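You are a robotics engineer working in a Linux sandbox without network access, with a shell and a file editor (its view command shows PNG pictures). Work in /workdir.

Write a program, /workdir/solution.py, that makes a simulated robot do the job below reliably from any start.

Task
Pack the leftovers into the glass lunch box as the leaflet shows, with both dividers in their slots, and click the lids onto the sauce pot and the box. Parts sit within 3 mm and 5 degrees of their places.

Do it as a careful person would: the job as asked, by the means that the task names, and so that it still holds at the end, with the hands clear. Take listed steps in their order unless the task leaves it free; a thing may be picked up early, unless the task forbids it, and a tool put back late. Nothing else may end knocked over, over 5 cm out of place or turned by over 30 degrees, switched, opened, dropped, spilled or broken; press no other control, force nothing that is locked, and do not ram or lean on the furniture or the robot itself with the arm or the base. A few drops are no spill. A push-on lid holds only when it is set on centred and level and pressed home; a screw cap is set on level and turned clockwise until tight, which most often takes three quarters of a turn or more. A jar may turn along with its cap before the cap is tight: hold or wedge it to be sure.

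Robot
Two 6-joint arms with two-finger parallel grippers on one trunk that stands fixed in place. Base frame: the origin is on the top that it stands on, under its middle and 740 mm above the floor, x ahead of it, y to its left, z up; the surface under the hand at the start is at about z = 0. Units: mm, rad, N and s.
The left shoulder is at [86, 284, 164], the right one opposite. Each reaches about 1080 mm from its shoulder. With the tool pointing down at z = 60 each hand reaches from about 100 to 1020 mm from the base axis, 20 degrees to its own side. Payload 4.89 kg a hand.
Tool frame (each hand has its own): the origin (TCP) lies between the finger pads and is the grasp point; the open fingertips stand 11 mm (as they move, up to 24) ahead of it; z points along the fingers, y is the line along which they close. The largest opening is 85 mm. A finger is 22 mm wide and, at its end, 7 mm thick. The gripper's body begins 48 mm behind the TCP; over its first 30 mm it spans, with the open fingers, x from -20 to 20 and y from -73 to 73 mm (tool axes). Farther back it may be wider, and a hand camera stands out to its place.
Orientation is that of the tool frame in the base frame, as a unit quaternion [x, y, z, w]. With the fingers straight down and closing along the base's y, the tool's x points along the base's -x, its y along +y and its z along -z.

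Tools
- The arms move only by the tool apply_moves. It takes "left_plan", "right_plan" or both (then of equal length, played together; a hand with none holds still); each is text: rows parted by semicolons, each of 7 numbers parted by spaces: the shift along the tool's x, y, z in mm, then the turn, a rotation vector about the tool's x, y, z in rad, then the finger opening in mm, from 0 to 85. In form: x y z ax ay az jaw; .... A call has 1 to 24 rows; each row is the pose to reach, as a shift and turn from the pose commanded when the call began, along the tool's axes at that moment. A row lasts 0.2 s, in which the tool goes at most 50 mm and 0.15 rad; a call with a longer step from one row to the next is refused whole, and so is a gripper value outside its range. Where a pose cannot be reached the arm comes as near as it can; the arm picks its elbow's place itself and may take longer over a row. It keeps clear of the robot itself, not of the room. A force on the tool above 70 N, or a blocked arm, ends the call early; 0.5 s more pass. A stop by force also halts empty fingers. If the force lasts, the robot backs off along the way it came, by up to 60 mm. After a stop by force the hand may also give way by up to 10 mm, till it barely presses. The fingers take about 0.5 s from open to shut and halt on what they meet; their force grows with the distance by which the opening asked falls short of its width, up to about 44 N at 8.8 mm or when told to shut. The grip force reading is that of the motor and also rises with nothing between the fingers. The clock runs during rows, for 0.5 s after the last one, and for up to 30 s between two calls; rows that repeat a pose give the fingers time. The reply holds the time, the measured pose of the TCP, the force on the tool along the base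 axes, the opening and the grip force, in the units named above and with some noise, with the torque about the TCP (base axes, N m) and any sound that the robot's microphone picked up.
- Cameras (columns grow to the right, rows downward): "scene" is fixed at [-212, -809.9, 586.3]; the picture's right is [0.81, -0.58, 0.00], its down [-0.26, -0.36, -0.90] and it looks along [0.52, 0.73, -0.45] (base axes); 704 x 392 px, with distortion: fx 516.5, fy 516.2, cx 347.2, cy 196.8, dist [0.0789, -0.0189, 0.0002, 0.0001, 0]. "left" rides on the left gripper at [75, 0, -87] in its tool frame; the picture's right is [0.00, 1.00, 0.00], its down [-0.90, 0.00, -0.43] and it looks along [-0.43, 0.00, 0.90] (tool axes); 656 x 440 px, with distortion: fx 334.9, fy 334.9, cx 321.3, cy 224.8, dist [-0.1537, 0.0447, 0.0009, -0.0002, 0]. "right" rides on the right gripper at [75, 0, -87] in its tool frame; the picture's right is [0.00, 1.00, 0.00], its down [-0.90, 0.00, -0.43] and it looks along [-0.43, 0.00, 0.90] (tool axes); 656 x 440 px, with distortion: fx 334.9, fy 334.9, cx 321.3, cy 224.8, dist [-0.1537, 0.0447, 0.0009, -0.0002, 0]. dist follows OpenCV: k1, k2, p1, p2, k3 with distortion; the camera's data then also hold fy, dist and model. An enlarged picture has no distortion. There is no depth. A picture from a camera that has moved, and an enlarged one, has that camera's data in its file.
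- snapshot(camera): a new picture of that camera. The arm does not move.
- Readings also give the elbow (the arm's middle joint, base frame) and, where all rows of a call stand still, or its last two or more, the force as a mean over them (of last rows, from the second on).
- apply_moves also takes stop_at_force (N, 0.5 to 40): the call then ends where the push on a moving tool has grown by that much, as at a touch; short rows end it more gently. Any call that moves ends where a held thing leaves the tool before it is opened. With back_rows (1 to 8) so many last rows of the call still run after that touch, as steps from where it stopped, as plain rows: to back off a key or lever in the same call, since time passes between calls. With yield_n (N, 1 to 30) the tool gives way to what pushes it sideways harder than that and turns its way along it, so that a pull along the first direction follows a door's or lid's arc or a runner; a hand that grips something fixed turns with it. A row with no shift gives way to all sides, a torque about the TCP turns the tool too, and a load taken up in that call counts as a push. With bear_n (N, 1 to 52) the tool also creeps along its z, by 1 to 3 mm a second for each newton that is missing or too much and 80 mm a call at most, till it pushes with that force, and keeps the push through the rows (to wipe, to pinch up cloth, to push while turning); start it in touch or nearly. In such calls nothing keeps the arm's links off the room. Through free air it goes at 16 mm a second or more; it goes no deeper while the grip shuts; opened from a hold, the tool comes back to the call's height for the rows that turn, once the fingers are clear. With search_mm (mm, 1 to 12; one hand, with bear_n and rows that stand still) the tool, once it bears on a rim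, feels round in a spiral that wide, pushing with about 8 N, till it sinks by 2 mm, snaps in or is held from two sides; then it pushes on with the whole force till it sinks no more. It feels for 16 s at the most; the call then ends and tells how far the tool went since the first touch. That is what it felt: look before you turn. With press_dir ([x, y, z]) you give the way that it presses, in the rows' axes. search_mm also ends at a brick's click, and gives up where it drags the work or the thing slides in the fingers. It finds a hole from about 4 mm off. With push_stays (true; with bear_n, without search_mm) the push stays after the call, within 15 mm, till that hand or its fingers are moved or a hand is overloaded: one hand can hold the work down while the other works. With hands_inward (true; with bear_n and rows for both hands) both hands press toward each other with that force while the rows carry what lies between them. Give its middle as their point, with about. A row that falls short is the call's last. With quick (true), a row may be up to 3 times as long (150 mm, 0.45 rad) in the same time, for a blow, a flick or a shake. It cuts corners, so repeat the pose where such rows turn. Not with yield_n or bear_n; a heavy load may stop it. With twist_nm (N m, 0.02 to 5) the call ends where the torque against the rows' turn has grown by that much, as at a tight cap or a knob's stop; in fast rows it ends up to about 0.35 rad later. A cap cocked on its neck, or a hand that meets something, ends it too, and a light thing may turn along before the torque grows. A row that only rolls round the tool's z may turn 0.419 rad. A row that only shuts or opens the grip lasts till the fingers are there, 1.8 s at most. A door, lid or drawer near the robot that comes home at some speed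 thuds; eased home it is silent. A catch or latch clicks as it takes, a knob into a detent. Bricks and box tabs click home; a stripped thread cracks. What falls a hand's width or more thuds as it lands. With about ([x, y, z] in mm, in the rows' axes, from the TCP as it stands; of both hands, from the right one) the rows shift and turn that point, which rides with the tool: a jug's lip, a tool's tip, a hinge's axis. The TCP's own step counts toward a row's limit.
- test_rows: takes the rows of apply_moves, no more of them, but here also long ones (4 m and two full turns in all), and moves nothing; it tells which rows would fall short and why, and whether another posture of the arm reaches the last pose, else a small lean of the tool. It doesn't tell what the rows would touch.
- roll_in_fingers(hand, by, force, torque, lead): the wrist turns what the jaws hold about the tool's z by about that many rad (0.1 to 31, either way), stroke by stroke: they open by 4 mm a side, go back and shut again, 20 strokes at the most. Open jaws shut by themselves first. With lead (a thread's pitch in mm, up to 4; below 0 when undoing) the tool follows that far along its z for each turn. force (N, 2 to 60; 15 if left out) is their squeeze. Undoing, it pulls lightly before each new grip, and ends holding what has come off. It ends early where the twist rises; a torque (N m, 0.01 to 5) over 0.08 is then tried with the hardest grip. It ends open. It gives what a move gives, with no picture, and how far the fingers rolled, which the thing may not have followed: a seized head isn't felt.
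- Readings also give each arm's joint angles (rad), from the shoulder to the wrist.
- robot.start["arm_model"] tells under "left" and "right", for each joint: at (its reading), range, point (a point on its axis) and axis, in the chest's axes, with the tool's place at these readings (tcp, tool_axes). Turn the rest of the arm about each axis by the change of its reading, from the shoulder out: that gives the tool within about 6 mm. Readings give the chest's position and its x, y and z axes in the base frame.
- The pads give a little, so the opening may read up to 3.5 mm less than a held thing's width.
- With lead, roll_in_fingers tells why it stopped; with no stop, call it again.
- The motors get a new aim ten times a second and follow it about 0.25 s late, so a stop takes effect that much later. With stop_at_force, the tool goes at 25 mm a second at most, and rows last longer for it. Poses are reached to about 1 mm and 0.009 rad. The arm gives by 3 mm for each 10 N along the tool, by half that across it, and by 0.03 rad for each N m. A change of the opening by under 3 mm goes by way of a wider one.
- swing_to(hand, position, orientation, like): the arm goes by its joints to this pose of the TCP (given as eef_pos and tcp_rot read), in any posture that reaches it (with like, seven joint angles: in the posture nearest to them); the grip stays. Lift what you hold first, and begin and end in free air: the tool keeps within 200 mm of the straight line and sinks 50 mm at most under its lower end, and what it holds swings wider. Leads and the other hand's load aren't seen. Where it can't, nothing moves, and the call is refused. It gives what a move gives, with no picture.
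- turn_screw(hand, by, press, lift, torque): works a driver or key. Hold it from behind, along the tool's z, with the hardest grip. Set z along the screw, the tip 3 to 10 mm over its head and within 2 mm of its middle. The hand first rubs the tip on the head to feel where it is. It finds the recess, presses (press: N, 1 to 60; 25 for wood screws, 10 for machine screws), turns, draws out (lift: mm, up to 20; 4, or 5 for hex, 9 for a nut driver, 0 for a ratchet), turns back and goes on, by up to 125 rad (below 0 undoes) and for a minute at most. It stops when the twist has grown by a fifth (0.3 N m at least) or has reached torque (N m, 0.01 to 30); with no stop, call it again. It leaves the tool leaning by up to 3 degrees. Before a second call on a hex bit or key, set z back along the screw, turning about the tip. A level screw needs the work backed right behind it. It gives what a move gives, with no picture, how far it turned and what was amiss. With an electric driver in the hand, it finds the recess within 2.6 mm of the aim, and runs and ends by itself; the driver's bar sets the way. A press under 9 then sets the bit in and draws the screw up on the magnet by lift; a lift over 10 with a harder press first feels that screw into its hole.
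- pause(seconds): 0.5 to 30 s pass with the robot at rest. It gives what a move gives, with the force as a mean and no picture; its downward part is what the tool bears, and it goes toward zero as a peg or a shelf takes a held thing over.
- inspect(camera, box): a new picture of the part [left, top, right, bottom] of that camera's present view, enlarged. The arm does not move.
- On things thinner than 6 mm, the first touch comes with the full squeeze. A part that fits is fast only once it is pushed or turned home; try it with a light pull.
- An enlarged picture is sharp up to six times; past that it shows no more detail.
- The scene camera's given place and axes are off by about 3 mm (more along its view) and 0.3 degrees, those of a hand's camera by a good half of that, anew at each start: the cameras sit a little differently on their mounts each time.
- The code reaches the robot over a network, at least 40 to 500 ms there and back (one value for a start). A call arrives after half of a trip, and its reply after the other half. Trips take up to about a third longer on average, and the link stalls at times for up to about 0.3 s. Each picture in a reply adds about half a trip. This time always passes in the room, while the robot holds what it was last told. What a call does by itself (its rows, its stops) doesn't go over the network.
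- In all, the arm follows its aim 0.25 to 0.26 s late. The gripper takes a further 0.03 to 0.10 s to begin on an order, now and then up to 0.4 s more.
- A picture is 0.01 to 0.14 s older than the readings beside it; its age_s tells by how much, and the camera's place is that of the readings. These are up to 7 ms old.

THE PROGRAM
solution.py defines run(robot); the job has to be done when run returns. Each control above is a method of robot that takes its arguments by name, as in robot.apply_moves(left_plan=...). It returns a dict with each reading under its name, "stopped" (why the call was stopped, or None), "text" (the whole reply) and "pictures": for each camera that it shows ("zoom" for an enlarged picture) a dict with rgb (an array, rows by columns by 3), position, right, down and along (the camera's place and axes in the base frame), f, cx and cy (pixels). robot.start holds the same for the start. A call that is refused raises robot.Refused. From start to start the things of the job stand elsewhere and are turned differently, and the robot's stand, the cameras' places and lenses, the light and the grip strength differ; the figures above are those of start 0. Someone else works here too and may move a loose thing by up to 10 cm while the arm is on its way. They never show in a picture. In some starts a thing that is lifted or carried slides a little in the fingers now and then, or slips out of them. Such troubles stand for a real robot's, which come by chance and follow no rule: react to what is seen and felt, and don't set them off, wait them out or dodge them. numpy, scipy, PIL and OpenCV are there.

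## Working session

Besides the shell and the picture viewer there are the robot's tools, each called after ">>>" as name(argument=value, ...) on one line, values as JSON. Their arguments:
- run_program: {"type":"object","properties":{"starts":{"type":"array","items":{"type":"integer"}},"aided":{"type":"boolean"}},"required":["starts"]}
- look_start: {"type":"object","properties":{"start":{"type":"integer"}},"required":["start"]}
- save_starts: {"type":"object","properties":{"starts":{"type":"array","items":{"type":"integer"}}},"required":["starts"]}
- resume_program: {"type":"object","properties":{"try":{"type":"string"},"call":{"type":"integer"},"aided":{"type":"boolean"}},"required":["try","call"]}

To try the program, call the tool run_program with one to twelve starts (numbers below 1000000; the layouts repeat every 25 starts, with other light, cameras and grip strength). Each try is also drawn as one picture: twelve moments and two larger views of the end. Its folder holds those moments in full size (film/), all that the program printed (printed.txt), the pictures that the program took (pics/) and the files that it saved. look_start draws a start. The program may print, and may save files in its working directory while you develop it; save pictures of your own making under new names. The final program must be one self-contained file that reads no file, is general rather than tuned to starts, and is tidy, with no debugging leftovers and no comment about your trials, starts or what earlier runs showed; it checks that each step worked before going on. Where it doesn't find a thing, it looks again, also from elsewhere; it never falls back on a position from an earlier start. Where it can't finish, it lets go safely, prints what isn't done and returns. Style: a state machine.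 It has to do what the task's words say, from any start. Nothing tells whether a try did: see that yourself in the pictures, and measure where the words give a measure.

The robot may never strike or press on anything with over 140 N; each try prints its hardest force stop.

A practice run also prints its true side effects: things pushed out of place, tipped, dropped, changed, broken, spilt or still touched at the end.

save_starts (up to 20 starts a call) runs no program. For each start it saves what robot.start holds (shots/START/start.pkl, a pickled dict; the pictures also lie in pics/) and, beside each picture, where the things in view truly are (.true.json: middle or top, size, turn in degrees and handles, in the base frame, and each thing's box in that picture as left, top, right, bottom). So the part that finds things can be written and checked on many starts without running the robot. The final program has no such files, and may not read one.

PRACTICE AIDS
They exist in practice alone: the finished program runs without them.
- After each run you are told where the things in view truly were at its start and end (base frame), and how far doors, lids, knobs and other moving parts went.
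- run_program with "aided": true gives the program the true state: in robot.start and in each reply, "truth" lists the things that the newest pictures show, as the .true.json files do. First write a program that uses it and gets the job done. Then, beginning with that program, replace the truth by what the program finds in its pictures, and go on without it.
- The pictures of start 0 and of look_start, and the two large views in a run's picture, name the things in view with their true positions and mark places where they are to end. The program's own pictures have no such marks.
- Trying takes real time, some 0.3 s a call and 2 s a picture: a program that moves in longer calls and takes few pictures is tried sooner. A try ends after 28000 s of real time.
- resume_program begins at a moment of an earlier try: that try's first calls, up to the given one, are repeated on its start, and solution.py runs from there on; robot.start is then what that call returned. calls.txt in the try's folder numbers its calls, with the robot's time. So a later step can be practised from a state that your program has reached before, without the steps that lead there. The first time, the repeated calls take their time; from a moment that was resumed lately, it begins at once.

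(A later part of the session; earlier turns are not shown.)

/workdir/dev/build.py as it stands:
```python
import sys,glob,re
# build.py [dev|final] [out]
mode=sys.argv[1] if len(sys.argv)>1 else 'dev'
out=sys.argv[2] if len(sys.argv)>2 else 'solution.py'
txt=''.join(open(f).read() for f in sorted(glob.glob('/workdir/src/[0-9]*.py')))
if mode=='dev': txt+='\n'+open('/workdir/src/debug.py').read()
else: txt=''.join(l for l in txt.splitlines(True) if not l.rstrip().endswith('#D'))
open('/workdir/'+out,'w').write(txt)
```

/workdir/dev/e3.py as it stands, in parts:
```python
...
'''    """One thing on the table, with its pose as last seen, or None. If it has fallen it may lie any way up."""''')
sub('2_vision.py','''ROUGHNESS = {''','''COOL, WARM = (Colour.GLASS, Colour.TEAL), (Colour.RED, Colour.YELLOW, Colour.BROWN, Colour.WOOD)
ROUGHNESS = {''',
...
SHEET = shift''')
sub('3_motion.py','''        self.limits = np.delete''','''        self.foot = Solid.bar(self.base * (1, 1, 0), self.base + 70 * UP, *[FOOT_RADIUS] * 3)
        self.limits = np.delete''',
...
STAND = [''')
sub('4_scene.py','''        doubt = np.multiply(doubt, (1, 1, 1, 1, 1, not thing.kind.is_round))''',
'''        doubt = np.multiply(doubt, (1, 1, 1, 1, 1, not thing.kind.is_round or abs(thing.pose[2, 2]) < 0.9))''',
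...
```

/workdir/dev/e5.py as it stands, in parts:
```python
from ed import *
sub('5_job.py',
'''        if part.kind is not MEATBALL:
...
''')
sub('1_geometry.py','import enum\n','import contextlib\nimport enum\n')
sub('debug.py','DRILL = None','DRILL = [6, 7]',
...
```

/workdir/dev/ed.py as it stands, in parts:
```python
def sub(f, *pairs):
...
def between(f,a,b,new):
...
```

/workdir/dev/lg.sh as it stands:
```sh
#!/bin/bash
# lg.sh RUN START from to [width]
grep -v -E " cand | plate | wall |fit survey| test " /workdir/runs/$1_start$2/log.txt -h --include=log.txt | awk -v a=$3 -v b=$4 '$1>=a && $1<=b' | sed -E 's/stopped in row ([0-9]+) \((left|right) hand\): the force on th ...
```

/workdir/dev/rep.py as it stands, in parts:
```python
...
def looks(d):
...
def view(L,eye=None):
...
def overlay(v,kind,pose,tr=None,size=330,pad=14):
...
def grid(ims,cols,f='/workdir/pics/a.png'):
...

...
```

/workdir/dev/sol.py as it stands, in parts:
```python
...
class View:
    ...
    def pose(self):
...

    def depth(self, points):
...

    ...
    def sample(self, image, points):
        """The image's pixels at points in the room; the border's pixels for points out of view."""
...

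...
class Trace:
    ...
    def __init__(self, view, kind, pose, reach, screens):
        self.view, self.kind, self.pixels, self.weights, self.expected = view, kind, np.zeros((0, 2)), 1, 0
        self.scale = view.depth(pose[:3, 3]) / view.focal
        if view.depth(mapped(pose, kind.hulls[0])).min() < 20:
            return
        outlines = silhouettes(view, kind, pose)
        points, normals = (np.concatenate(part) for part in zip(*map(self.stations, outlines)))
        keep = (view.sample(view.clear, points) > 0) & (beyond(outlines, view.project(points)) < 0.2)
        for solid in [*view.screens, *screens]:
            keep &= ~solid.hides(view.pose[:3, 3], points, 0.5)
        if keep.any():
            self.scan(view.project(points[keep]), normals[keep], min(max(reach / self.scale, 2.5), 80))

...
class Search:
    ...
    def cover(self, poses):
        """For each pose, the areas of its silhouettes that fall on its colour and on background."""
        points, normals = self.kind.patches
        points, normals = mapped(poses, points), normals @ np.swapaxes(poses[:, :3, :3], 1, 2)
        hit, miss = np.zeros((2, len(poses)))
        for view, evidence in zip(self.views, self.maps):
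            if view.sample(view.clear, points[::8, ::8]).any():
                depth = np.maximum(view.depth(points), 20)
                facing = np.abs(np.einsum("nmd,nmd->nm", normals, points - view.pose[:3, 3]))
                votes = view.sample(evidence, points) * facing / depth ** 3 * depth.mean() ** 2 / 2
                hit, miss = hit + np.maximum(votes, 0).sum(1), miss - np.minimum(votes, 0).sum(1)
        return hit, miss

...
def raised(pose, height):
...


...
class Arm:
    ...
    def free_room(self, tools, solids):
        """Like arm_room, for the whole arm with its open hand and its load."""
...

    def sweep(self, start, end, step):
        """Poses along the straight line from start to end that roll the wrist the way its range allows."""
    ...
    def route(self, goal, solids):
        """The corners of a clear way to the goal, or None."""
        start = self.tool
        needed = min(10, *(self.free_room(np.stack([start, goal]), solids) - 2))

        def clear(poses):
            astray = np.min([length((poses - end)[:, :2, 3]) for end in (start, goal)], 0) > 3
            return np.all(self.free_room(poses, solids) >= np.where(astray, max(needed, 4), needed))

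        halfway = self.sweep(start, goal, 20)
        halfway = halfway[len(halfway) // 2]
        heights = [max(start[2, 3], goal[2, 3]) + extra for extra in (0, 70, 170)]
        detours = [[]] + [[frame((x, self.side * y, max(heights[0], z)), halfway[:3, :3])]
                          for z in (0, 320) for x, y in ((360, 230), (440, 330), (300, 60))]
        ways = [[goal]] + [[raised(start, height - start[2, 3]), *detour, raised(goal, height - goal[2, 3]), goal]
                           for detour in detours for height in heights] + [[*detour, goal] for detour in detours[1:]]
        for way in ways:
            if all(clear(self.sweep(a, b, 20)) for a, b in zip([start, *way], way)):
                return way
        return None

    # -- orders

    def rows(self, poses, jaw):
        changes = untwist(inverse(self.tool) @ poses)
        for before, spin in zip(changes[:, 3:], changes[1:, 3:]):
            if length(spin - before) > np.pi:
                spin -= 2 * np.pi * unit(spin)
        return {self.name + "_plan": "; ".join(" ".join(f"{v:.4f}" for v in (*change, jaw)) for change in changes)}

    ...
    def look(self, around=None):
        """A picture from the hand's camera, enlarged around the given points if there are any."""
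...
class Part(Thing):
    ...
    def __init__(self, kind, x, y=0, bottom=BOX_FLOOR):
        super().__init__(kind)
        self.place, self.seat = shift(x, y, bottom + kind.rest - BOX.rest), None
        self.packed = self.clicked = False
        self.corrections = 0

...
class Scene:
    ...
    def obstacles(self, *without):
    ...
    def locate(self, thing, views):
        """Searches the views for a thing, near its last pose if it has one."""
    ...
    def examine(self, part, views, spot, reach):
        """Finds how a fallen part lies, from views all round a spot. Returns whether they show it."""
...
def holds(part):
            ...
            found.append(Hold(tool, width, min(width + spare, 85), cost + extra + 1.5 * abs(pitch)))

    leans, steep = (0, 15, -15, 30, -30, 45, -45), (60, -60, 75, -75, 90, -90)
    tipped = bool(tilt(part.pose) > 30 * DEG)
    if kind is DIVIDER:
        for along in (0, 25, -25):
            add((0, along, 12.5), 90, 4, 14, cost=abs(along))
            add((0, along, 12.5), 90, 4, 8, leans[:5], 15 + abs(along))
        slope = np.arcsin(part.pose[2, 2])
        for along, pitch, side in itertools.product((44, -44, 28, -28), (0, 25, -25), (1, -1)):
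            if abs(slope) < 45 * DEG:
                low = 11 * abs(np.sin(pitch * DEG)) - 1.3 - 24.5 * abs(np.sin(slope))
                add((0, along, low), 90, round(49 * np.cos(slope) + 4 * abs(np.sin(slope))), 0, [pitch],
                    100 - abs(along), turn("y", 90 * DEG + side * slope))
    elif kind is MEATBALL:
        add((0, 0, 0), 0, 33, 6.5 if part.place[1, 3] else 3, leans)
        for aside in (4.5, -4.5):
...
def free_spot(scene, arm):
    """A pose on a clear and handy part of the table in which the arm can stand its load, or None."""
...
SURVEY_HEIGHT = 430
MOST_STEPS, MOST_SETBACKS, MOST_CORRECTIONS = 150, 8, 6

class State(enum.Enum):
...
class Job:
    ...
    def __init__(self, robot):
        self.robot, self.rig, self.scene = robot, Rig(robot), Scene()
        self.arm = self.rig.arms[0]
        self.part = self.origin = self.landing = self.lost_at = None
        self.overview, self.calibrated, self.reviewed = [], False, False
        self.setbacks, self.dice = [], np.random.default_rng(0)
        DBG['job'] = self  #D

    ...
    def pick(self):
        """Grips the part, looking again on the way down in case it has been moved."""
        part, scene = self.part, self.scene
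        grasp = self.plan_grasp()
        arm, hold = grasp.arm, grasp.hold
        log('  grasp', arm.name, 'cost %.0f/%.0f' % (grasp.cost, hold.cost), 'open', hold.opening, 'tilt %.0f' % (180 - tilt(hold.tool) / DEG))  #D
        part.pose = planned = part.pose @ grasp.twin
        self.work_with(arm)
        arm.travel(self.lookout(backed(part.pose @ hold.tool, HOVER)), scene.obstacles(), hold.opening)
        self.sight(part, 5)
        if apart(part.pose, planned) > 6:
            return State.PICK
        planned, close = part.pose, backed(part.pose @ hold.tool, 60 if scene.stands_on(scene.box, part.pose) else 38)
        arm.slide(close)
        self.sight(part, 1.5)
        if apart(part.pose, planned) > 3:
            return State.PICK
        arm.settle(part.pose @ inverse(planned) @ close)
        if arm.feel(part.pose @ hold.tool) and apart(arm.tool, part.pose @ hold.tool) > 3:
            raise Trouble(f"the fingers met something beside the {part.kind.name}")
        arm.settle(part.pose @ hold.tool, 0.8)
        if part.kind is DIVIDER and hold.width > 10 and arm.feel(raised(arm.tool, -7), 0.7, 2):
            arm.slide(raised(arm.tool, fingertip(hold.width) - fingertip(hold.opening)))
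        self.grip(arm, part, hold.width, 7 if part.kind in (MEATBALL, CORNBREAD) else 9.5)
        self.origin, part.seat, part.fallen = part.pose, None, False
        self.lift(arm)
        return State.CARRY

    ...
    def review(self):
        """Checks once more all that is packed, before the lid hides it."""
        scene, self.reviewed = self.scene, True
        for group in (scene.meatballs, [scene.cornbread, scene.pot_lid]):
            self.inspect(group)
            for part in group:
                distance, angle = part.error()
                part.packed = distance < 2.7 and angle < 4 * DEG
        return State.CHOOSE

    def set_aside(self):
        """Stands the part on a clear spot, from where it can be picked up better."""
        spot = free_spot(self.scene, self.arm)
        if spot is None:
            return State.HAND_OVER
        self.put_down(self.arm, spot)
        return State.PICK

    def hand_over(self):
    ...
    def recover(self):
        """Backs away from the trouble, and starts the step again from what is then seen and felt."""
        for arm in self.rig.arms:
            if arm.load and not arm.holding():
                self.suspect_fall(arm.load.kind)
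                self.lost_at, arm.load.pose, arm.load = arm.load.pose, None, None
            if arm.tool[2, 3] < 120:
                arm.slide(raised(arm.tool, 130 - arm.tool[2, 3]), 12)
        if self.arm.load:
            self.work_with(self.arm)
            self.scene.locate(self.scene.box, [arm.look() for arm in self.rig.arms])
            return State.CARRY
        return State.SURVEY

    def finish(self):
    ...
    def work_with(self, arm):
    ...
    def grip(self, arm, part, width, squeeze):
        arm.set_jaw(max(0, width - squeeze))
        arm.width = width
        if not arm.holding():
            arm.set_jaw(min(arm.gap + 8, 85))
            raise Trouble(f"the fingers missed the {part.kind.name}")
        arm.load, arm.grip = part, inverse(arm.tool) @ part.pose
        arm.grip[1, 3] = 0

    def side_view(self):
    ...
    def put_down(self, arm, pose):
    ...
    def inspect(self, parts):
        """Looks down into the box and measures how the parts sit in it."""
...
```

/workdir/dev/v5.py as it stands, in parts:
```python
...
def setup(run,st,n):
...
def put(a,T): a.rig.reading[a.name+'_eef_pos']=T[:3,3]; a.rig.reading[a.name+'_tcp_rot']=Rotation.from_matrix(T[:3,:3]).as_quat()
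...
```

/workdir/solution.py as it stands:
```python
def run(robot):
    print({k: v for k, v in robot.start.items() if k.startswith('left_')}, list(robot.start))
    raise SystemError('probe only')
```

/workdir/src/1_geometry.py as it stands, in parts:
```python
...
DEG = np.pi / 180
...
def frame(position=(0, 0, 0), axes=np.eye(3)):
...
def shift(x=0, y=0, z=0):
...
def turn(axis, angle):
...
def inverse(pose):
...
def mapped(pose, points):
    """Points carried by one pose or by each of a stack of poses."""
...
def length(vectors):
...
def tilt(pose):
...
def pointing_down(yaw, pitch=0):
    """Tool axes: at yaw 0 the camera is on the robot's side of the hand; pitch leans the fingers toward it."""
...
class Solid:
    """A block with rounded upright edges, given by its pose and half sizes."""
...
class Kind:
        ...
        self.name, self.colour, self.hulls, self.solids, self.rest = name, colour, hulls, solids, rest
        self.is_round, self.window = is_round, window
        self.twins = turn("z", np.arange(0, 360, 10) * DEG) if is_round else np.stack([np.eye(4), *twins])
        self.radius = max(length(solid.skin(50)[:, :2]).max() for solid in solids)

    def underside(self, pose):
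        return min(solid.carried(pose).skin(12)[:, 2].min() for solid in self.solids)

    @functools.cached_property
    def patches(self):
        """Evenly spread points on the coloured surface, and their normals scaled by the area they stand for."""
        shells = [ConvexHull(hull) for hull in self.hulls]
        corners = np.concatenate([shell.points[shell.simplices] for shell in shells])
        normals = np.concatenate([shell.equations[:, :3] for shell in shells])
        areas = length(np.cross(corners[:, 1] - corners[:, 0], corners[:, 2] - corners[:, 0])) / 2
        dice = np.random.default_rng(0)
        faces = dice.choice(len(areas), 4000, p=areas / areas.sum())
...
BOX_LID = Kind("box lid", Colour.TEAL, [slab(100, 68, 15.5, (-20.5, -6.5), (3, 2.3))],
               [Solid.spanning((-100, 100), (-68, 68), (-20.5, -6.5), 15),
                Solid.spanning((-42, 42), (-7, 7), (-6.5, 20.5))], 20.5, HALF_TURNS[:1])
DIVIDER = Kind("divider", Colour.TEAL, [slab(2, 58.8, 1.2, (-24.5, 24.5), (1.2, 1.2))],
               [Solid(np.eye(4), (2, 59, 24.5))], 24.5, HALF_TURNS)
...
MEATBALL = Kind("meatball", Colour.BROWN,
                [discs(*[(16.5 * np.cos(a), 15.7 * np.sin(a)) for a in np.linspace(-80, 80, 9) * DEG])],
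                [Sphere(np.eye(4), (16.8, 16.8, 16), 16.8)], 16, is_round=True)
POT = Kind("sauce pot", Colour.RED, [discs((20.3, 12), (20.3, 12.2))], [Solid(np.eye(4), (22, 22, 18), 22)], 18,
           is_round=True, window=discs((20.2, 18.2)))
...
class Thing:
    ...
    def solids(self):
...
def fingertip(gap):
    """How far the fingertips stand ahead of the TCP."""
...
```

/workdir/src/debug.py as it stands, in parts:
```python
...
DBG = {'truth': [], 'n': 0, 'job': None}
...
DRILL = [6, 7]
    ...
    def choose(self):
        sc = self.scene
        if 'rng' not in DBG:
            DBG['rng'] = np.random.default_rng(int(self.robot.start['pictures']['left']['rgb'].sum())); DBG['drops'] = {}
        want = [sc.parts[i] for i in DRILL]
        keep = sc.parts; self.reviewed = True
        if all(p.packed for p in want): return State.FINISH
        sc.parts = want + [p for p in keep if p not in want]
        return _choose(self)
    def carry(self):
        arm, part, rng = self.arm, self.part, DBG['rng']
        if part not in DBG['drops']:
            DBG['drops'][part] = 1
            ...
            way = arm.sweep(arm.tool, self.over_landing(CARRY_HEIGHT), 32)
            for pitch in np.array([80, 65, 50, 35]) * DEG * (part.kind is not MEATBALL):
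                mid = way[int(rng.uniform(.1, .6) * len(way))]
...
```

```bash
cd /workdir; python3 dev/build.py dev; grep -E "^ *60 .*(wall|fit survey)" runs/018_start4/log.txt | cut -c1-140; cd dev; cat > w4.py <<'EOF'
from v5 import *
rig,sc=setup('018',4,66)
a=rig.arms[0]; put(a,frame([276.1, 59.0, 129.3],Rotation.from_quat([0.83, 0.548, -0.076, 0.065]).as_matrix())); rig.reading['left_finger_gap']=0
sc.walls={1:Solid(turn('z',90*DEG)@shift(736),(200,2000,2000)),2:Solid(shift(878),(200,2000,2000))}
goal=shift(340,300,430)@pointing_down(0,.5); sol=sc.obstacles()+a.other.solids()
print(a.route(goal,sol) is None,a.free_room(np.stack([a.tool,goal]),sol))
print(a.free_room(a.sweep(a.tool,goal,20),sol).round()); print(a.free_room(a.sweep(a.tool,raised(a.tool,300),20),sol).round())
EOF
python3 w4.py
```

```text
 60 wall 0.04 (np.float64(527.9999999999999), np.float64(90.49999999999999))
 60 wall 0.04 (np.float64(678.0), np.float64(0.0))
 60 fit survey leaflet [574.4 -7.2 0. ] tilt 0.0 q None 
 60 fit survey plate [310. 290. 9.5] tilt 0.0 q None ERR [ 0. -2. -0.5] y-90.0 truetilt 0
 60 fit survey drying block [254.4 101. 12. ] tilt 0.0 q None 
 60 fit survey lunch box [ 289. -130.3 30. ] tilt 0.0 q None ERR [-1. -0.3 0. ] y0.1 truetilt 0
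 60 fit survey divider [249.7 124.6 30.5] tilt 0.0 q None ERR [-1.3 0.6 -0.5] y0.0 truetilt 0
 60 fit survey divider [254. 76.8 30.5] tilt 0.0 q None ERR [-1. 0.8 -0.5] y0.1 truetilt 0
 60 fit survey meatball [414.2 149.6 16. ] tilt 0.0 q None ERR [0.2 0.6 0. ] truetilt 0
 60 fit survey meatball [327.1 227.9 21. ] tilt 0.0 q None ERR [-0.9 -0.1 0. ] truetilt 0
 60 fit survey meatball [448.3 303.9 16. ] tilt 0.0 q None ERR [-0.7 -0.1 0. ] truetilt 0
 60 fit survey cornbread [ 65.2 103.2 17. ] tilt 0.0 q None ERR [-0.8 0.2 0. ] y-0.4 truetilt 0
 60 fit survey sauce pot [ 87.2 -149.6 18. ] tilt 0.0 q None ERR [-1.8 -0.6 0. ] truetilt 0
 60 fit survey pot lid [398.1 21.5 5.5] tilt 0.0 q None ERR [-0.9 0.5 -0.5] truetilt 0
 60 fit survey box lid [ 342.1 -386.3 20.5] tilt 0.0 q None ERR [-0.9 -0.3 -0.5] y-0.2 truetilt 0
False [33.20908191 50.21169466]
[26. 21. 19. 17. 18. 19. 22. 25. 29. 33. 38. 42. 46. 51. 54. 58. 60. 60. 58. 50.]
[25. 18. 12.  7.  3. -0. -3. -4. -6. -6. -6. -6. -5. -3. -1.]
```

```bash
cd /workdir/dev; cat > e6.py <<'EOF'
from ed import *
sub('1_geometry.py',
'''    @functools.cached_property
    def patches(self):''','''    def in_sight(self, poses, eye):
        """For each pose, which of the patches the window lets an eye see."""
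        if self.window is None:
            return True
        points = self.patches[0]
        rays = mapped(inverse(poses), [eye]) - points
        crossings = points + rays * (self.window[0, 2] - points[:, 2:]) / np.maximum(rays[..., 2:], 1e-6)
        return length(crossings[..., :2]) < self.window[:, 0].max()

    @functools.cached_property
    def patches(self):''')
sub('2_vision.py',
'''        if view.depth(mapped(pose, kind.hulls[0])).min() < 20:
''','''        if view.depth(mapped(pose, kind.hulls[0])).min() < 20 or not np.any(kind.in_sight(pose, view.pose[:3, 3])):
''',
'''                votes = view.sample(evidence, points) * facing / depth''','''                facing *= self.kind.in_sight(poses, view.pose[:3, 3])
                votes = view.sample(evidence, points) * facing / depth''')
between('3_motion.py','        start = self.tool\n        needed = min(10','    # -- orders','''        start = self.tool
        at_ends = self.free_room(np.stack([start, goal]), solids).min() - 2

        def clear(poses, wanted):
            astray = np.min([length((poses - end)[:, :2, 3]) for end in (start, goal)], 0) > 3
            needed = min(wanted, at_ends)
            return np.all(self.free_room(poses, solids) >= np.where(astray, max(needed, 4), needed))

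        halfway = self.sweep(start, goal, 20)
        halfway = halfway[len(halfway) // 2]
        heights = [max(start[2, 3], goal[2, 3]) + extra for extra in (0, 70, 170)]
        detours = [[]] + [[frame((x, self.side * y, z), halfway[:3, :3])]
                          for z in (heights[0], 320, 200) for x, y in ((360, 230), (440, 330), (300, 60), (440, 120))]
        ways = [[goal]] + [[raised(start, height - start[2, 3]), *detour, raised(goal, height - goal[2, 3]), goal]
                           for detour in detours for height in heights] + [[*detour, goal] for detour in detours[1:]]
        for wanted, way in itertools.product((10, 4), ways):
            if all(clear(self.sweep(a, b, 20), wanted) for a, b in zip([start, *way], way)):
                return way
        return None

''')
sub('4_scene.py','slope = np.arcsin(part.pose[2, 2])','slope = 90 * DEG - tilt(part.pose)')
sub('5_job.py',
'''fingertip(hold.width) - fingertip(hold.opening)))''','''fingertip(hold.width) - fingertip(hold.opening) - 1))''',
'''        """Checks once more all that is packed, before the lid hides it."""
        scene, self.reviewed = self.scene, True
        for group in (scene.meatballs, [scene.cornbread, scene.pot_lid]):
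            self.inspect(group)
            for part in group:
''','''        """Checks once more what is packed: before the lid hides it, and when it may be in another part's way."""
        scene = self.scene
        self.reviewed = self.part is scene.box_lid
        for group in (scene.meatballs, [scene.cornbread, scene.pot_lid if scene.pot_lid.clicked else scene.pot]):
            packed = [part for part in group if part.packed]
            if packed:
                self.inspect(packed)
            for part in packed:
''',
'''        spot = free_spot(self.scene, self.arm)
        if spot is None:
            return State.HAND_OVER
        self.put_down(self.arm, spot)
        return State.PICK
''','''        self.part.regrips += 1
        if self.part.regrips > MOST_REGRIPS:
            return State.FINISH
        spot = free_spot(self.scene, self.arm)
        if spot is None:
            return State.HAND_OVER
        self.put_down(self.arm, spot)
        return State.REVIEW if self.part.regrips > 1 else State.PICK
''',
'''MOST_STEPS, MOST_SETBACKS, MOST_CORRECTIONS = 150, 8, 6''','''MOST_STEPS, MOST_SETBACKS, MOST_CORRECTIONS, MOST_REGRIPS = 200, 10, 6, 4''',
'''        if self.arm.load:
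            self.work_with(self.arm)
            self.scene.locate(self.scene.box, [arm.look() for arm in self.rig.arms])
            return State.CARRY
        return State.SURVEY
''','''        if not self.arm.load:
            return State.SURVEY
        self.work_with(self.arm)
        self.scene.locate(self.scene.box, [arm.look() for arm in self.rig.arms])
        self.tries_with_grip += 1
        return State.SET_ASIDE if self.tries_with_grip > 1 and self.part.kind is not DIVIDER else State.CARRY
''',
'''        self.setbacks, self.dice = [], np.random.default_rng(0)''','''        self.setbacks, self.tries_with_grip, self.dice = [], 0, np.random.default_rng(0)''',
'''        arm.grip[1, 3] = 0
''','''        arm.grip[1, 3] = self.tries_with_grip = 0
''')
sub('4_scene.py','self.corrections = 0','self.corrections = self.regrips = 0')
between('debug.py',"            DBG['rng'] = np","        return _choose",'''            DBG['rng'] = np.random.default_rng(int(self.robot.start['pictures']['left']['rgb'].sum())); DBG['drops'] = {}
            DBG['want'] = [sc.parts[abs(i)] for i in DRILL]
            for i in DRILL:
                if i < 0: DBG['drops'][sc.parts[-i]] = 1
            sc.parts = DBG['want'] + [p for p in sc.parts if p not in DBG['want']]
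        self.reviewed = True
        if all(p.packed for p in DBG['want']) or len(self.setbacks) > len(DRILL) + 3: return State.FINISH
''')
sub('debug.py','np.array([80, 65, 50, 35]) * DEG * (part.kind is not MEATBALL)','np.array([80, 65, 50, 35]) * DEG * {MEATBALL: 0, POT: 0.45, BOX_LID: 0.2, DIVIDER: 0.2}.get(part.kind, 1)')
EOF
python3 e6.py; cd ..; python3 dev/build.py dev; python3 dev/build.py dev dev/sol.py; cd dev; cat > w5.py <<'EOF'
from v5 import *
S.LEVEL=1
# replay of examine: run start from to part-index
for run,st,a,b,k,spot,reach in eval(sys.argv[1]):
    rig,sc=setup(run,st,b); Ls=[L for L in looks(f'/workdir/runs/{run}_start{st}') if a<L['n']<=b]; DBG['truth']=Ls[-1]['truth']
    p=sc.things[4+k]; t=time.time(); print(sc.examine(p,[view(L) for L in Ls],frame(spot),reach), p.pose is not None and (p.pose[:3,3].round(1),round(tilt(p.pose)/DEG)),round(time.time()-t,1))
EOF
python3 w5.py "[('018',2,173,185,6,(278,-294,25),70),('018',3,157,168,6,(143,-94,20),70),('018',5,179,191,6,(361,-67,45),70)]"; python3 w4.py | head -1
```

```text
  fit study sauce pot [ 257.1 -316.4   22. ] tilt 88.3 q 0.79 ERR [ 0.1 -1.4  1. ]  truetilt 87
  fit study sauce pot [ 257.2 -316.3   22.2] tilt 88.3 q 0.78 ERR [ 0.2 -1.3  1.2]  truetilt 87
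True (array([ 257.1, -316.4,   22. ]), 88) 1.5
  fit study sauce pot [143.1 -94.9  17.9] tilt 0.5 q 0.99 ERR [ 0.1 -0.9 -0.1]  truetilt 0
  fit study sauce pot [143.1 -94.9  17.9] tilt 0.6 q 0.99 ERR [ 0.1 -0.9 -0.1]  truetilt 0
True (array([143.1, -94.9,  18. ]), 0) 1.6
  fit study sauce pot [361.1 -68.7  18.4] tilt 1.8 q 0.99 ERR [ 0.1 -0.7  0.4]  truetilt 0
  fit study sauce pot [361.  -68.6  18.3] tilt 1.8 q 0.99 ERR [ 0.  -0.6  0.3]  truetilt 0
True (array([361.1, -68.7,  18. ]), 0) 1.6
False [33.20908191 50.21169466]
```

```bash
cd /workdir; sed -i 's/^DRILL = .*/DRILL = [0, -6, 7]/' src/debug.py; python3 dev/build.py dev
```

```text
(no output)
```

>>> run_program(starts=[1,4,5,6,8,9], aided=true)

```text
start 1: the program ran to its end; ended at 615 s after 332 calls; force stops 0; side effects: none; picture: runs/020_start1/film.png
truly, at the start (base frame, mm): glass lunch box middle [384.0, 38.0, 30.0], turned 13.0 degrees; divider middle [233.0, 230.0, 31.0], turned -89.0 degrees; divider middle [234.0, 182.0, 31.0], turned -89.0 degrees; meatball middle [509.0, 404.0, 21.0], turned -94.0 degrees; meatball middle [499.0, 537.0, 16.0], turned -8.0 degrees; meatball middle [441.0, 453.0, 21.0], turned -13.0 degrees; cornbread middle [166.0, 61.0, 17.0], turned 170.0 degrees; sauce pot middle [216.0, -104.0, 18.0], turned 115.0 degrees; sauce pot lid middle [329.0, -101.0, 6.0], turned -177.0 degrees; lunch box lid middle [265.0, -301.0, 21.0], turned -49.0 degrees; leaflet middle [620.0, -10.0, 133.0], turned -90.0 degrees; supper plate middle [445.0, 385.0, 10.0], turned -93.0 degrees
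truly, at the end (base frame, mm): glass lunch box middle [384.0, 38.0, 30.0], turned 13.0 degrees; divider middle [233.0, 230.0, 31.0], turned -89.0 degrees; divider middle [414.0, 46.0, 31.0], turned -167.0 degrees; meatball middle [509.0, 404.0, 21.0], turned -94.0 degrees; meatball middle [499.0, 537.0, 16.0], turned -8.0 degrees; meatball middle [441.0, 453.0, 21.0], turned -13.0 degrees; cornbread middle [166.0, 61.0, 17.0], turned 170.0 degrees; sauce pot middle [323.0, 23.0, 24.0], turned 141.0 degrees; sauce pot lid middle [397.0, -7.0, 31.0], turned -170.0 degrees; lunch box lid middle [265.0, -301.0, 21.0], turned -49.0 degrees; supper plate middle [445.0, 385.0, 10.0], turned -93.0 degrees; drying block middle [234.0, 206.0, 12.0], turned -89.0 degrees
Not done: pot lid, divider, meatball, meatball, meatball, cornbread, box lid. Last trouble: no hand can get at the pot lid.
setbacks 7

start 4: the program ran to its end; ended at 510 s after 319 calls; force stops 0; side effects: none; picture: runs/020_start4/film.png
truly, at the start (base frame, mm): glass lunch box middle [290.0, -130.0, 30.0], turned 170.0 degrees; divider middle [251.0, 124.0, 31.0], turned -85.0 degrees; divider middle [255.0, 76.0, 31.0], turned -85.0 degrees; meatball middle [328.0, 228.0, 21.0], turned 86.0 degrees; meatball middle [414.0, 149.0, 16.0], turned -165.0 degrees; meatball middle [449.0, 304.0, 16.0], turned 111.0 degrees; cornbread middle [66.0, 103.0, 17.0], turned -95.0 degrees; sauce pot middle [114.0, -102.0, 18.0], turned -96.0 degrees; sauce pot lid middle [399.0, 21.0, 6.0], turned -46.0 degrees; lunch box lid middle [343.0, -386.0, 21.0], turned -12.0 degrees; leaflet middle [576.0, -10.0, 133.0], turned -90.0 degrees; supper plate middle [310.0, 292.0, 10.0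], turned -90.0 degrees
truly, at the end (base frame, mm): glass lunch box middle [289.0, -131.0, 30.0], turned 170.0 degrees; divider middle [251.0, 124.0, 31.0], turned -85.0 degrees; divider middle [258.0, -126.0, 31.0], turned -10.0 degrees; meatball middle [328.0, 228.0, 21.0], turned 86.0 degrees; meatball middle [414.0, 149.0, 16.0], turned -165.0 degrees; meatball middle [449.0, 304.0, 16.0], turned 111.0 degrees; cornbread middle [66.0, 103.0, 17.0], turned -95.0 degrees; sauce pot middle [352.0, -143.0, 24.0], turned -103.0 degrees; sauce pot lid middle [422.0, -261.0, 6.0], turned 148.0 degrees; lunch box lid middle [384.0, -464.0, 21.0], turned -14.0 degrees; supper plate middle [310.0, 292.0, 10.0], turned -90.0 degrees; drying block middle [253.0, 100.0, 12.0], turned -85.0 degrees; leaflet middle [576.0, -10.0, 133.0], turned -90.0 degrees
Not done: pot lid, divider, meatball, meatball, meatball, cornbread, box lid. Last trouble: the pot lid met something on its way in.
setbacks 8

start 5: the program ran to its end; ended at 494 s after 293 calls; force stops 0; side effects: none; picture: runs/020_start5/film.png
truly, at the start (base frame, mm): glass lunch box middle [369.0, 42.0, 30.0], turned 9.0 degrees; divider middle [186.0, 252.0, 31.0], turned -55.0 degrees; divider middle [213.0, 212.0, 31.0], turned -55.0 degrees; meatball middle [522.0, 438.0, 16.0], turned 33.0 degrees; meatball middle [473.0, 562.0, 16.0], turned 85.0 degrees; meatball middle [364.0, 437.0, 21.0], turned 97.0 degrees; cornbread middle [329.0, 230.0, 17.0], turned 52.0 degrees; sauce pot middle [400.0, -101.0, 18.0], turned -32.0 degrees; sauce pot lid middle [181.0, 69.0, 6.0], turned 19.0 degrees; lunch box lid middle [200.0, -177.0, 21.0], turned 19.0 degrees; supper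 plate middle [359.0, 435.0, 10.0], turned -90.0 degrees; leaflet middle [607.0, 171.0, 133.0], turned -89.0 degrees; drying block middle [199.0, 232.0, 12.0], turned -55.0 degrees
truly, at the end (base frame, mm): glass lunch box middle [369.0, 42.0, 30.0], turned 9.0 degrees; divider middle [186.0, 252.0, 31.0], turned -55.0 degrees; divider middle [400.0, 48.0, 31.0], turned 9.0 degrees; meatball middle [522.0, 438.0, 16.0], turned 33.0 degrees; meatball middle [473.0, 562.0, 16.0], turned 85.0 degrees; meatball middle [364.0, 437.0, 21.0], turned 97.0 degrees; cornbread middle [329.0, 231.0, 17.0], turned 53.0 degrees; sauce pot middle [307.0, 32.0, 24.0], turned -69.0 degrees; sauce pot lid middle [200.0, 39.0, 6.0], turned -130.0 degrees; lunch box lid middle [200.0, -177.0, 21.0], turned 19.0 degrees; supper plate middle [359.0, 435.0, 10.0], turned -90.0 degrees; leaflet middle [607.0, 171.0, 133.0], turned -89.0 degrees; drying block middle [200.0, 232.0, 12.0], turned -55.0 degrees
Not done: pot lid, divider, meatball, meatball, meatball, cornbread, box lid. Last trouble: the pot lid met something on its way in.
setbacks 7

start 6: the program ran to its end; ended at 576 s after 334 calls; force stops 0; side effects: none; picture: runs/020_start6/film.png
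truly, at the start (base frame, mm): glass lunch box middle [220.0, -40.0, 30.0], turned 167.0 degrees; divider middle [224.0, 149.0, 31.0], turned -72.0 degrees; divider middle [239.0, 104.0, 31.0], turned -72.0 degrees; meatball middle [411.0, 139.0, 16.0], turned 165.0 degrees; meatball middle [601.0, 382.0, 16.0], turned -75.0 degrees; cornbread middle [84.0, 160.0, 17.0], turned -95.0 degrees; sauce pot middle [392.0, -59.0, 18.0], turned 173.0 degrees; sauce pot lid middle [402.0, 24.0, 6.0], turned -3.0 degrees; lunch box lid middle [287.0, -300.0, 21.0], turned -30.0 degrees; leaflet middle [619.0, -78.0, 133.0], turned -88.0 degrees; supper plate middle [360.0, 342.0, 10.0], turned -90.0 degrees; drying block middle [231.0, 127.0, 12.0], turned -72.0 degrees
truly, at the end (base frame, mm): glass lunch box middle [221.0, -40.0, 30.0], turned 167.0 degrees; divider middle [224.0, 149.0, 31.0], turned -72.0 degrees; divider middle [191.0, -34.0, 31.0], turned -13.0 degrees; meatball middle [239.0, 349.0, 16.0], turned -171.0 degrees; meatball middle [411.0, 139.0, 16.0], turned 165.0 degrees; meatball middle [601.0, 382.0, 16.0], turned -75.0 degrees; cornbread middle [84.0, 160.0, 17.0], turned -95.0 degrees; sauce pot middle [282.0, -56.0, 24.0], turned -155.0 degrees; sauce pot lid middle [381.0, -100.0, 6.0], turned 97.0 degrees; lunch box lid middle [287.0, -300.0, 21.0], turned -30.0 degrees; supper plate middle [360.0, 342.0, 10.0], turned -90.0 degrees; drying block middle [231.0, 126.0, 12.0], turned -72.0 degrees
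Not done: pot lid, divider, meatball, meatball, meatball, cornbread, box lid. Last trouble: the pot lid met something on its way in.
setbacks 8

start 8: the program ran to its end; ended at 525 s after 320 calls; force stops 0; side effects: none; picture: runs/020_start8/film.png
truly, at the start (base frame, mm): glass lunch box middle [267.0, -10.0, 30.0], turned 179.0 degrees; divider middle [291.0, 253.0, 31.0], turned -74.0 degrees; divider middle [304.0, 207.0, 31.0], turned -74.0 degrees; meatball middle [355.0, 102.0, 16.0], turned -164.0 degrees; meatball middle [293.0, 445.0, 16.0], turned 97.0 degrees; meatball middle [195.0, 233.0, 16.0], turned -14.0 degrees; cornbread middle [510.0, 427.0, 22.0], turned -126.0 degrees; sauce pot middle [456.0, -249.0, 18.0], turned 5.0 degrees; sauce pot lid middle [442.0, 170.0, 6.0], turned -134.0 degrees; lunch box lid middle [245.0, -330.0, 21.0], turned -32.0 degrees; leaflet middle [623.0, 33.0, 133.0], turned -92.0 degrees; supper plate middle [496.0, 400.0, 10.0], turned -73.0 degrees; drying block middle [298.0, 230.0, 12.0], turned -74.0 degrees
truly, at the end (base frame, mm): glass lunch box middle [268.0, -9.0, 30.0], turned 179.0 degrees; divider middle [291.0, 252.0, 31.0], turned -74.0 degrees; divider middle [237.0, -8.0, 31.0], turned 179.0 degrees; meatball middle [355.0, 102.0, 16.0], turned -164.0 degrees; meatball middle [293.0, 445.0, 16.0], turned 97.0 degrees; meatball middle [195.0, 233.0, 16.0], turned -14.0 degrees; cornbread middle [510.0, 427.0, 22.0], turned -126.0 degrees; sauce pot middle [330.0, -11.0, 24.0], turned 71.0 degrees; sauce pot lid middle [441.0, -20.0, 6.0], turned -13.0 degrees; lunch box lid middle [245.0, -330.0, 21.0], turned -32.0 degrees; supper plate middle [496.0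, 400.0, 10.0], turned -73.0 degrees; drying block middle [298.0, 229.0, 12.0], turned -74.0 degrees
Not done: pot lid, divider, meatball, meatball, meatball, cornbread, box lid. Last trouble: the pot lid met something on its way in.
setbacks 8

start 9: the program ran to its end; ended at 543 s after 276 calls; force stops 1, the hardest at 70 N; side effects: none; picture: runs/020_start9/film.png
truly, at the start (base frame, mm): glass lunch box middle [402.0, -85.0, 30.0], turned -12.0 degrees; divider middle [415.0, 168.0, 31.0], turned -109.0 degrees; divider middle [400.0, 122.0, 31.0], turned -109.0 degrees; meatball middle [463.0, 247.0, 16.0], turned 12.0 degrees; meatball middle [561.0, 426.0, 16.0], turned -34.0 degrees; cornbread middle [103.0, 226.0, 17.0], turned -102.0 degrees; sauce pot middle [212.0, 29.0, 18.0], turned -164.0 degrees; sauce pot lid middle [485.0, -399.0, 6.0], turned -26.0 degrees; lunch box lid middle [281.0, -335.0, 21.0], turned -101.0 degrees; leaflet middle [633.0, -32.0, 133.0], turned -91.0 degrees; supper plate middle [360.0, 342.0, 10.0], turned -90.0 degrees; drying block middle [407.0, 145.0, 12.0], turned -109.0 degrees
truly, at the end (base frame, mm): glass lunch box middle [402.0, -85.0, 30.0], turned -12.0 degrees; divider middle [415.0, 167.0, 31.0], turned -109.0 degrees; divider middle [372.0, -78.0, 31.0], turned 168.0 degrees; meatball middle [374.0, 493.0, 16.0], turned -63.0 degrees; meatball middle [463.0, 247.0, 16.0], turned 12.0 degrees; meatball middle [561.0, 426.0, 16.0], turned -34.0 degrees; cornbread middle [103.0, 226.0, 17.0], turned -102.0 degrees; sauce pot middle [464.0, -98.0, 24.0], turned -153.0 degrees; sauce pot lid middle [498.0, -294.0, 6.0], turned -176.0 degrees; lunch box lid middle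 [281.0, -335.0, 21.0], turned -101.0 degrees; supper plate middle [360.0, 342.0, 10.0], turned -90.0 degrees; drying block middle [407.0, 144.0, 12.0], turned -109.0 degrees
Not done: pot lid, divider, meatball, meatball, meatball, cornbread, box lid. Last trouble: the pot lid met something on its way in.
setbacks 5
```

```bash
cd /workdir; python3 dev/sum.py 020 | cut -c1-1300
```

```text
## 020_start1 332 d0.1/1.0 s0.9/0.9
     55 DRILL DROP; 71 STUDY divider; 101 SET_ASIDE divider; 101 HAND_OVER divider; 102 NOTE meet [370. 80. 150.] 48 25.0 45; 174 DRILL DROP; 190 STUDY pot lid; 202 no hand can get at pot lid; 218 STUDY pot lid; 230 no hand can get at pot lid; 246 STUDY pot lid; 258 no hand can get at pot lid; 274 STUDY pot lid; 286 no hand can get at pot lid; 302 STUDY pot lid; 314 no hand can get at pot lid
## 020_start4 319 d0.8/0.6 s0.6/0.5 s0.8/0.5 s1.8/1.8
     49 thud; 50 DRILL DROP; 66 STUDY divider; 93 SET_ASIDE divider; 93 HAND_OVER divider; 94 NOTE meet [370. 80. 150.] 81 62.5 44; 163 DRILL DROP; 179 STUDY pot lid; 207 pot lid met something on its way in x2; 219 SET_ASIDE pot lid; 246 pot lid met something on its way in x2; 260 SET_ASIDE pot lid; 297 pot lid met something on its way in x2; 311 SET_ASIDE pot lid
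## 020_start5 293 d2.2/1.3 s0.1/0.4 s0.2/0.4
     55 DRILL DROP; 71 STUDY divider; 97 SET_ASIDE divider; 97 HAND_OVER divider; 98 NOTE meet [440. -80. 150.] 76 62.5 36; 131 sauce pot is not where it was; 190 DRILL DROP; 206 STUDY pot lid; 232 pot lid met something on its way in x2; 246 SET_ASIDE pot lid; 270 pot lid met something on its way in x2; 284 SET_ASIDE pot lid
## 020_start6 334 d0.9/1.0 s0.9/0.9 s1.5/2.0 s1.8/2.0
     52 thud; 53 DRILL DROP; 69 STUDY divider; 98 SET_ASIDE divider; 98 HAND_OVER divider; 99 NOTE meet [440. 80. 150.] 32 25.0 41; 119 RIM 0; 124 RIM 1.3; 180 thud; 181 DRILL DROP; 197 STUDY pot lid; 231 pot lid met something on its way in x2; 245 SET_ASIDE pot lid; 268 pot lid met something on its way in x2; 282 SET_ASIDE pot lid; 311 pot lid met something on its way in x2; 325 SET_ASIDE pot lid
## 020_start8 320 d0.2/0.5 s0.4/1.0 s0.8/1.0 s0.6/1.0
     53 thud; 54 DRILL DROP; 71 STUDY divider; 95 SET_ASIDE divider; 95 HAND_OVER divider; 96 NOTE meet [370. 80. 150.] 48 25.0 45; 115 RIM 0; 168 thud; 169 DRILL DROP; 185 STUDY pot lid; 219 pot lid met something on its way in x2; 233 SET_ASIDE pot lid; 258 pot lid met something on its way in x2; 272 SET_ASIDE pot lid; 298 pot lid met something on its way in x2; 312 SET_ASIDE pot lid
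## 020_start9 276 d0.1/0.6 d1.6/0.6 s0.5/0.8
     52 DRILL DROP; 68 STUDY divider; 90 stopped in row 1 (left hand): force on tool passed its limit at 70 N (readings are from after stop); commanded pose is ; 107 STUDY divider; 137 SET_ASIDE divider; 137 HAND_OVER divider; 138 NOTE meet [370. 80. 150.] 86 62.5 45; 208 thud; 209 DRILL DROP; 225 STUDY pot lid; 256 pot lid met something on its way in x2; 270 SET_ASIDE pot lid; 270 HAND_OVER pot lid
```

```bash
cd /workdir; bash dev/lg.sh 020 9 79 91 150;  bash dev/lg.sh 020 9 118 137 130 | grep -v "mv l .* 2 \["; bash dev/lg.sh 020 1 201 202 150; cd dev; cat > w6.py <<'EOF'
from v5 import *
ims=[]
for st,a,b in ((4,179,191),(5,206,218),(6,197,209),(8,185,197),(9,225,237),(1,190,202)):
    Ls=looks(f'/workdir/runs/020_start{st}'); pose=[L for L in Ls if L['n']>b][0]['things'][11][1]
    for L in [L for L in Ls if a<L['n']<=b+2][:5]:
        v=view(L); ims.append(overlay(v,POT_LID,pose,size=200,pad=8))
grid(ims,5)
EOF
python3 w6.py
```

```text
 79 mv l 168.4 10 [436.7 -20.0 119.9] F [0.3 -0.3 -0.1] g 85.2 0.0
 80 fit study divider [423.9 32.4 2.8] tilt 90.6 q 0.97 ERR [-0.1 0.4 0.8] y6.6 tt 90
 80 fit study divider [423.9 32.4 2.8] tilt 89.5 q 0.97 ERR [-0.1 0.4 0.8] y12.8 tt 90
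 80 STATE PICK divider 168.4
 81 grasp left cost 406/72 open 65 tilt 90
 82 mv l 177.7 21 [442.1 95.9 120.7] F [-0.2 0.2 0.2] g 65.2 0.1
 83 fit track divider [423.8 32.1 2. ] tilt 90.0 q 0.98 ERR [-0.2 0.1 0. ] y6.7 tt 90
 84 mv l 180.4 6 [403.1 50.9 59.2] F [1.2 -0.2 1.0] g 65.2 0.1
 85 fit track divider [424. 31.9 2. ] tilt 90.0 q 0.98 ERR [ 0. -0.1 0. ] y6.8 tt 90
 86 mv l 182.4 2 [402.7 50.1 59.3] F [-0.2 0.4 -0.6] g 65.2 0.1
 87 mv l 184.9 8 [402.4 50.3 20.9] F [-0.8 -0.3 0.1] g 65.2 0.0 saf=4
 88 mv l 187.1 10 [402.8 50.1 17.4] F [-0.5 0.6 0.9] g 65.2 0.2 saf=2 TOUCH 7
 89 mv l 188.3 2 [402.6 50.1 20.0] F [-0.4 0.4 -0.3] g 65.2 0.0
 90 mv l 189.4 3 [402.5 50.4 21.3] F [0.3 0.4 0.7] g 49.1 33.6 stopped in row 1 (left hand): the force on the tool passed its limit at 70 N (the readi
 90 TROUBLE stopped in row 1 (left hand): the force on the tool passed its limit at 70 N (the readings are from after the stop); the commanded pose is
 90 STATE RECOVER divider 189.4
 91 mv l 192.5 11 [402.1 50.5 130.2] F [0.2 0.0 0.1] g 49.1 33.1
 91 STATE SURVEY divider 192.5
118 mv l 252.0 10 [436.1 -18.2 119.8] F [0.3 -0.4 0.0] g 84.9 0.0
119 fit study divider [422.5 35.2 2.7] tilt 90.9 q 0.97 ERR [-0.5 0.2 0.7] y-84.1 tt 90
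119 fit study divider [422.5 35.3 2.7] tilt 89.1 q 0.97 ERR [-0.5 0.3 0.7] y-86.1 tt 90
119 STATE PICK divider 252.0
120 mv l 260.0 15 [417.9 136.0 229.1] F [-0.4 -0.3 -1.2] g 84.9 0.0
121 mv l 263.9 15 [399.5 279.8 329.6] F [0.2 -0.3 -0.3] g 84.9 0.0
122 grasp right cost 428/72 open 65 tilt 90
123 mv r 267.8 13 [358.1 10.0 121.6] F [0.0 -0.4 1.0] g 65.3 0.0
124 fit track divider [423.3 34.6 2. ] tilt 90.0 q 0.99 ERR [ 0.3 -0.4 0. ] y-86.0 tt 90
125 mv r 270.6 6 [405.0 53.5 59.7] F [-0.8 -0.3 0.2] g 65.3 0.0
126 fit track divider [422.8 34.5 2. ] tilt 90.0 q 0.98 ERR [-0.2 -0.5 0. ] y-85.9 tt 90
127 mv r 272.5 2 [402.6 53.3 59.7] F [-0.1 0.4 -0.7] g 65.3 0.0
128 mv r 273.8 2 [401.4 52.8 59.6] F [-0.5 0.5 0.4] g 65.3 0.0
129 mv r 275.1 2 [401.2 52.7 58.5] F [0.1 0.2 -0.5] g 65.3 0.1
130 mv r 276.4 2 [402.6 53.4 59.3] F [0.8 0.1 0.7] g 65.3 0.1
131 mv r 278.9 8 [401.1 52.7 21.1] F [0.0 -0.8 0.2] g 65.3 0.1 saf=4
132 mv r 280.1 2 [401.6 53.3 21.1] F [-0.8 -0.5 0.3] g 65.3 0.0
133 mv r 282.6 10 [401.5 53.4 17.9] F [0.6 0.2 1.3] g 65.3 0.1 saf=2 TOUCH 8
134 mv r 283.8 2 [401.2 53.3 20.6] F [0.1 -0.2 0.2] g 65.3 0.1
135 mv r 286.0 3 [401.3 53.2 21.2] F [-0.5 -1.5 2.8] g 48.7 38.1
136 mv r 287.9 5 [400.9 53.1 46.2] F [-0.1 -0.6 0.6] g 48.7 38.6
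137 mv r 289.5 4 [401.5 53.7 93.2] F [0.5 -0.9 -0.5] g 48.7 38.5
137 STATE CARRY divider 289.5
137 STATE SET_ASIDE divider 289.5
137 STATE HAND_OVER divider 289.5
201 mv l 362.4 10 [395.9 -62.5 148.6] F [-0.7 -0.8 -1.2] g 85.4 0.0
202 fit study pot lid [396.1 -8.1 31.7] tilt 103.6 q 1.0 ERR [-0.9 -1.1 0.7] tt 104
202 STATE PICK pot lid 362.4
202 TROUBLE no hand can get at the pot lid
202 STATE RECOVER pot lid 362.4
202 STATE SURVEY pot lid 362.4
```

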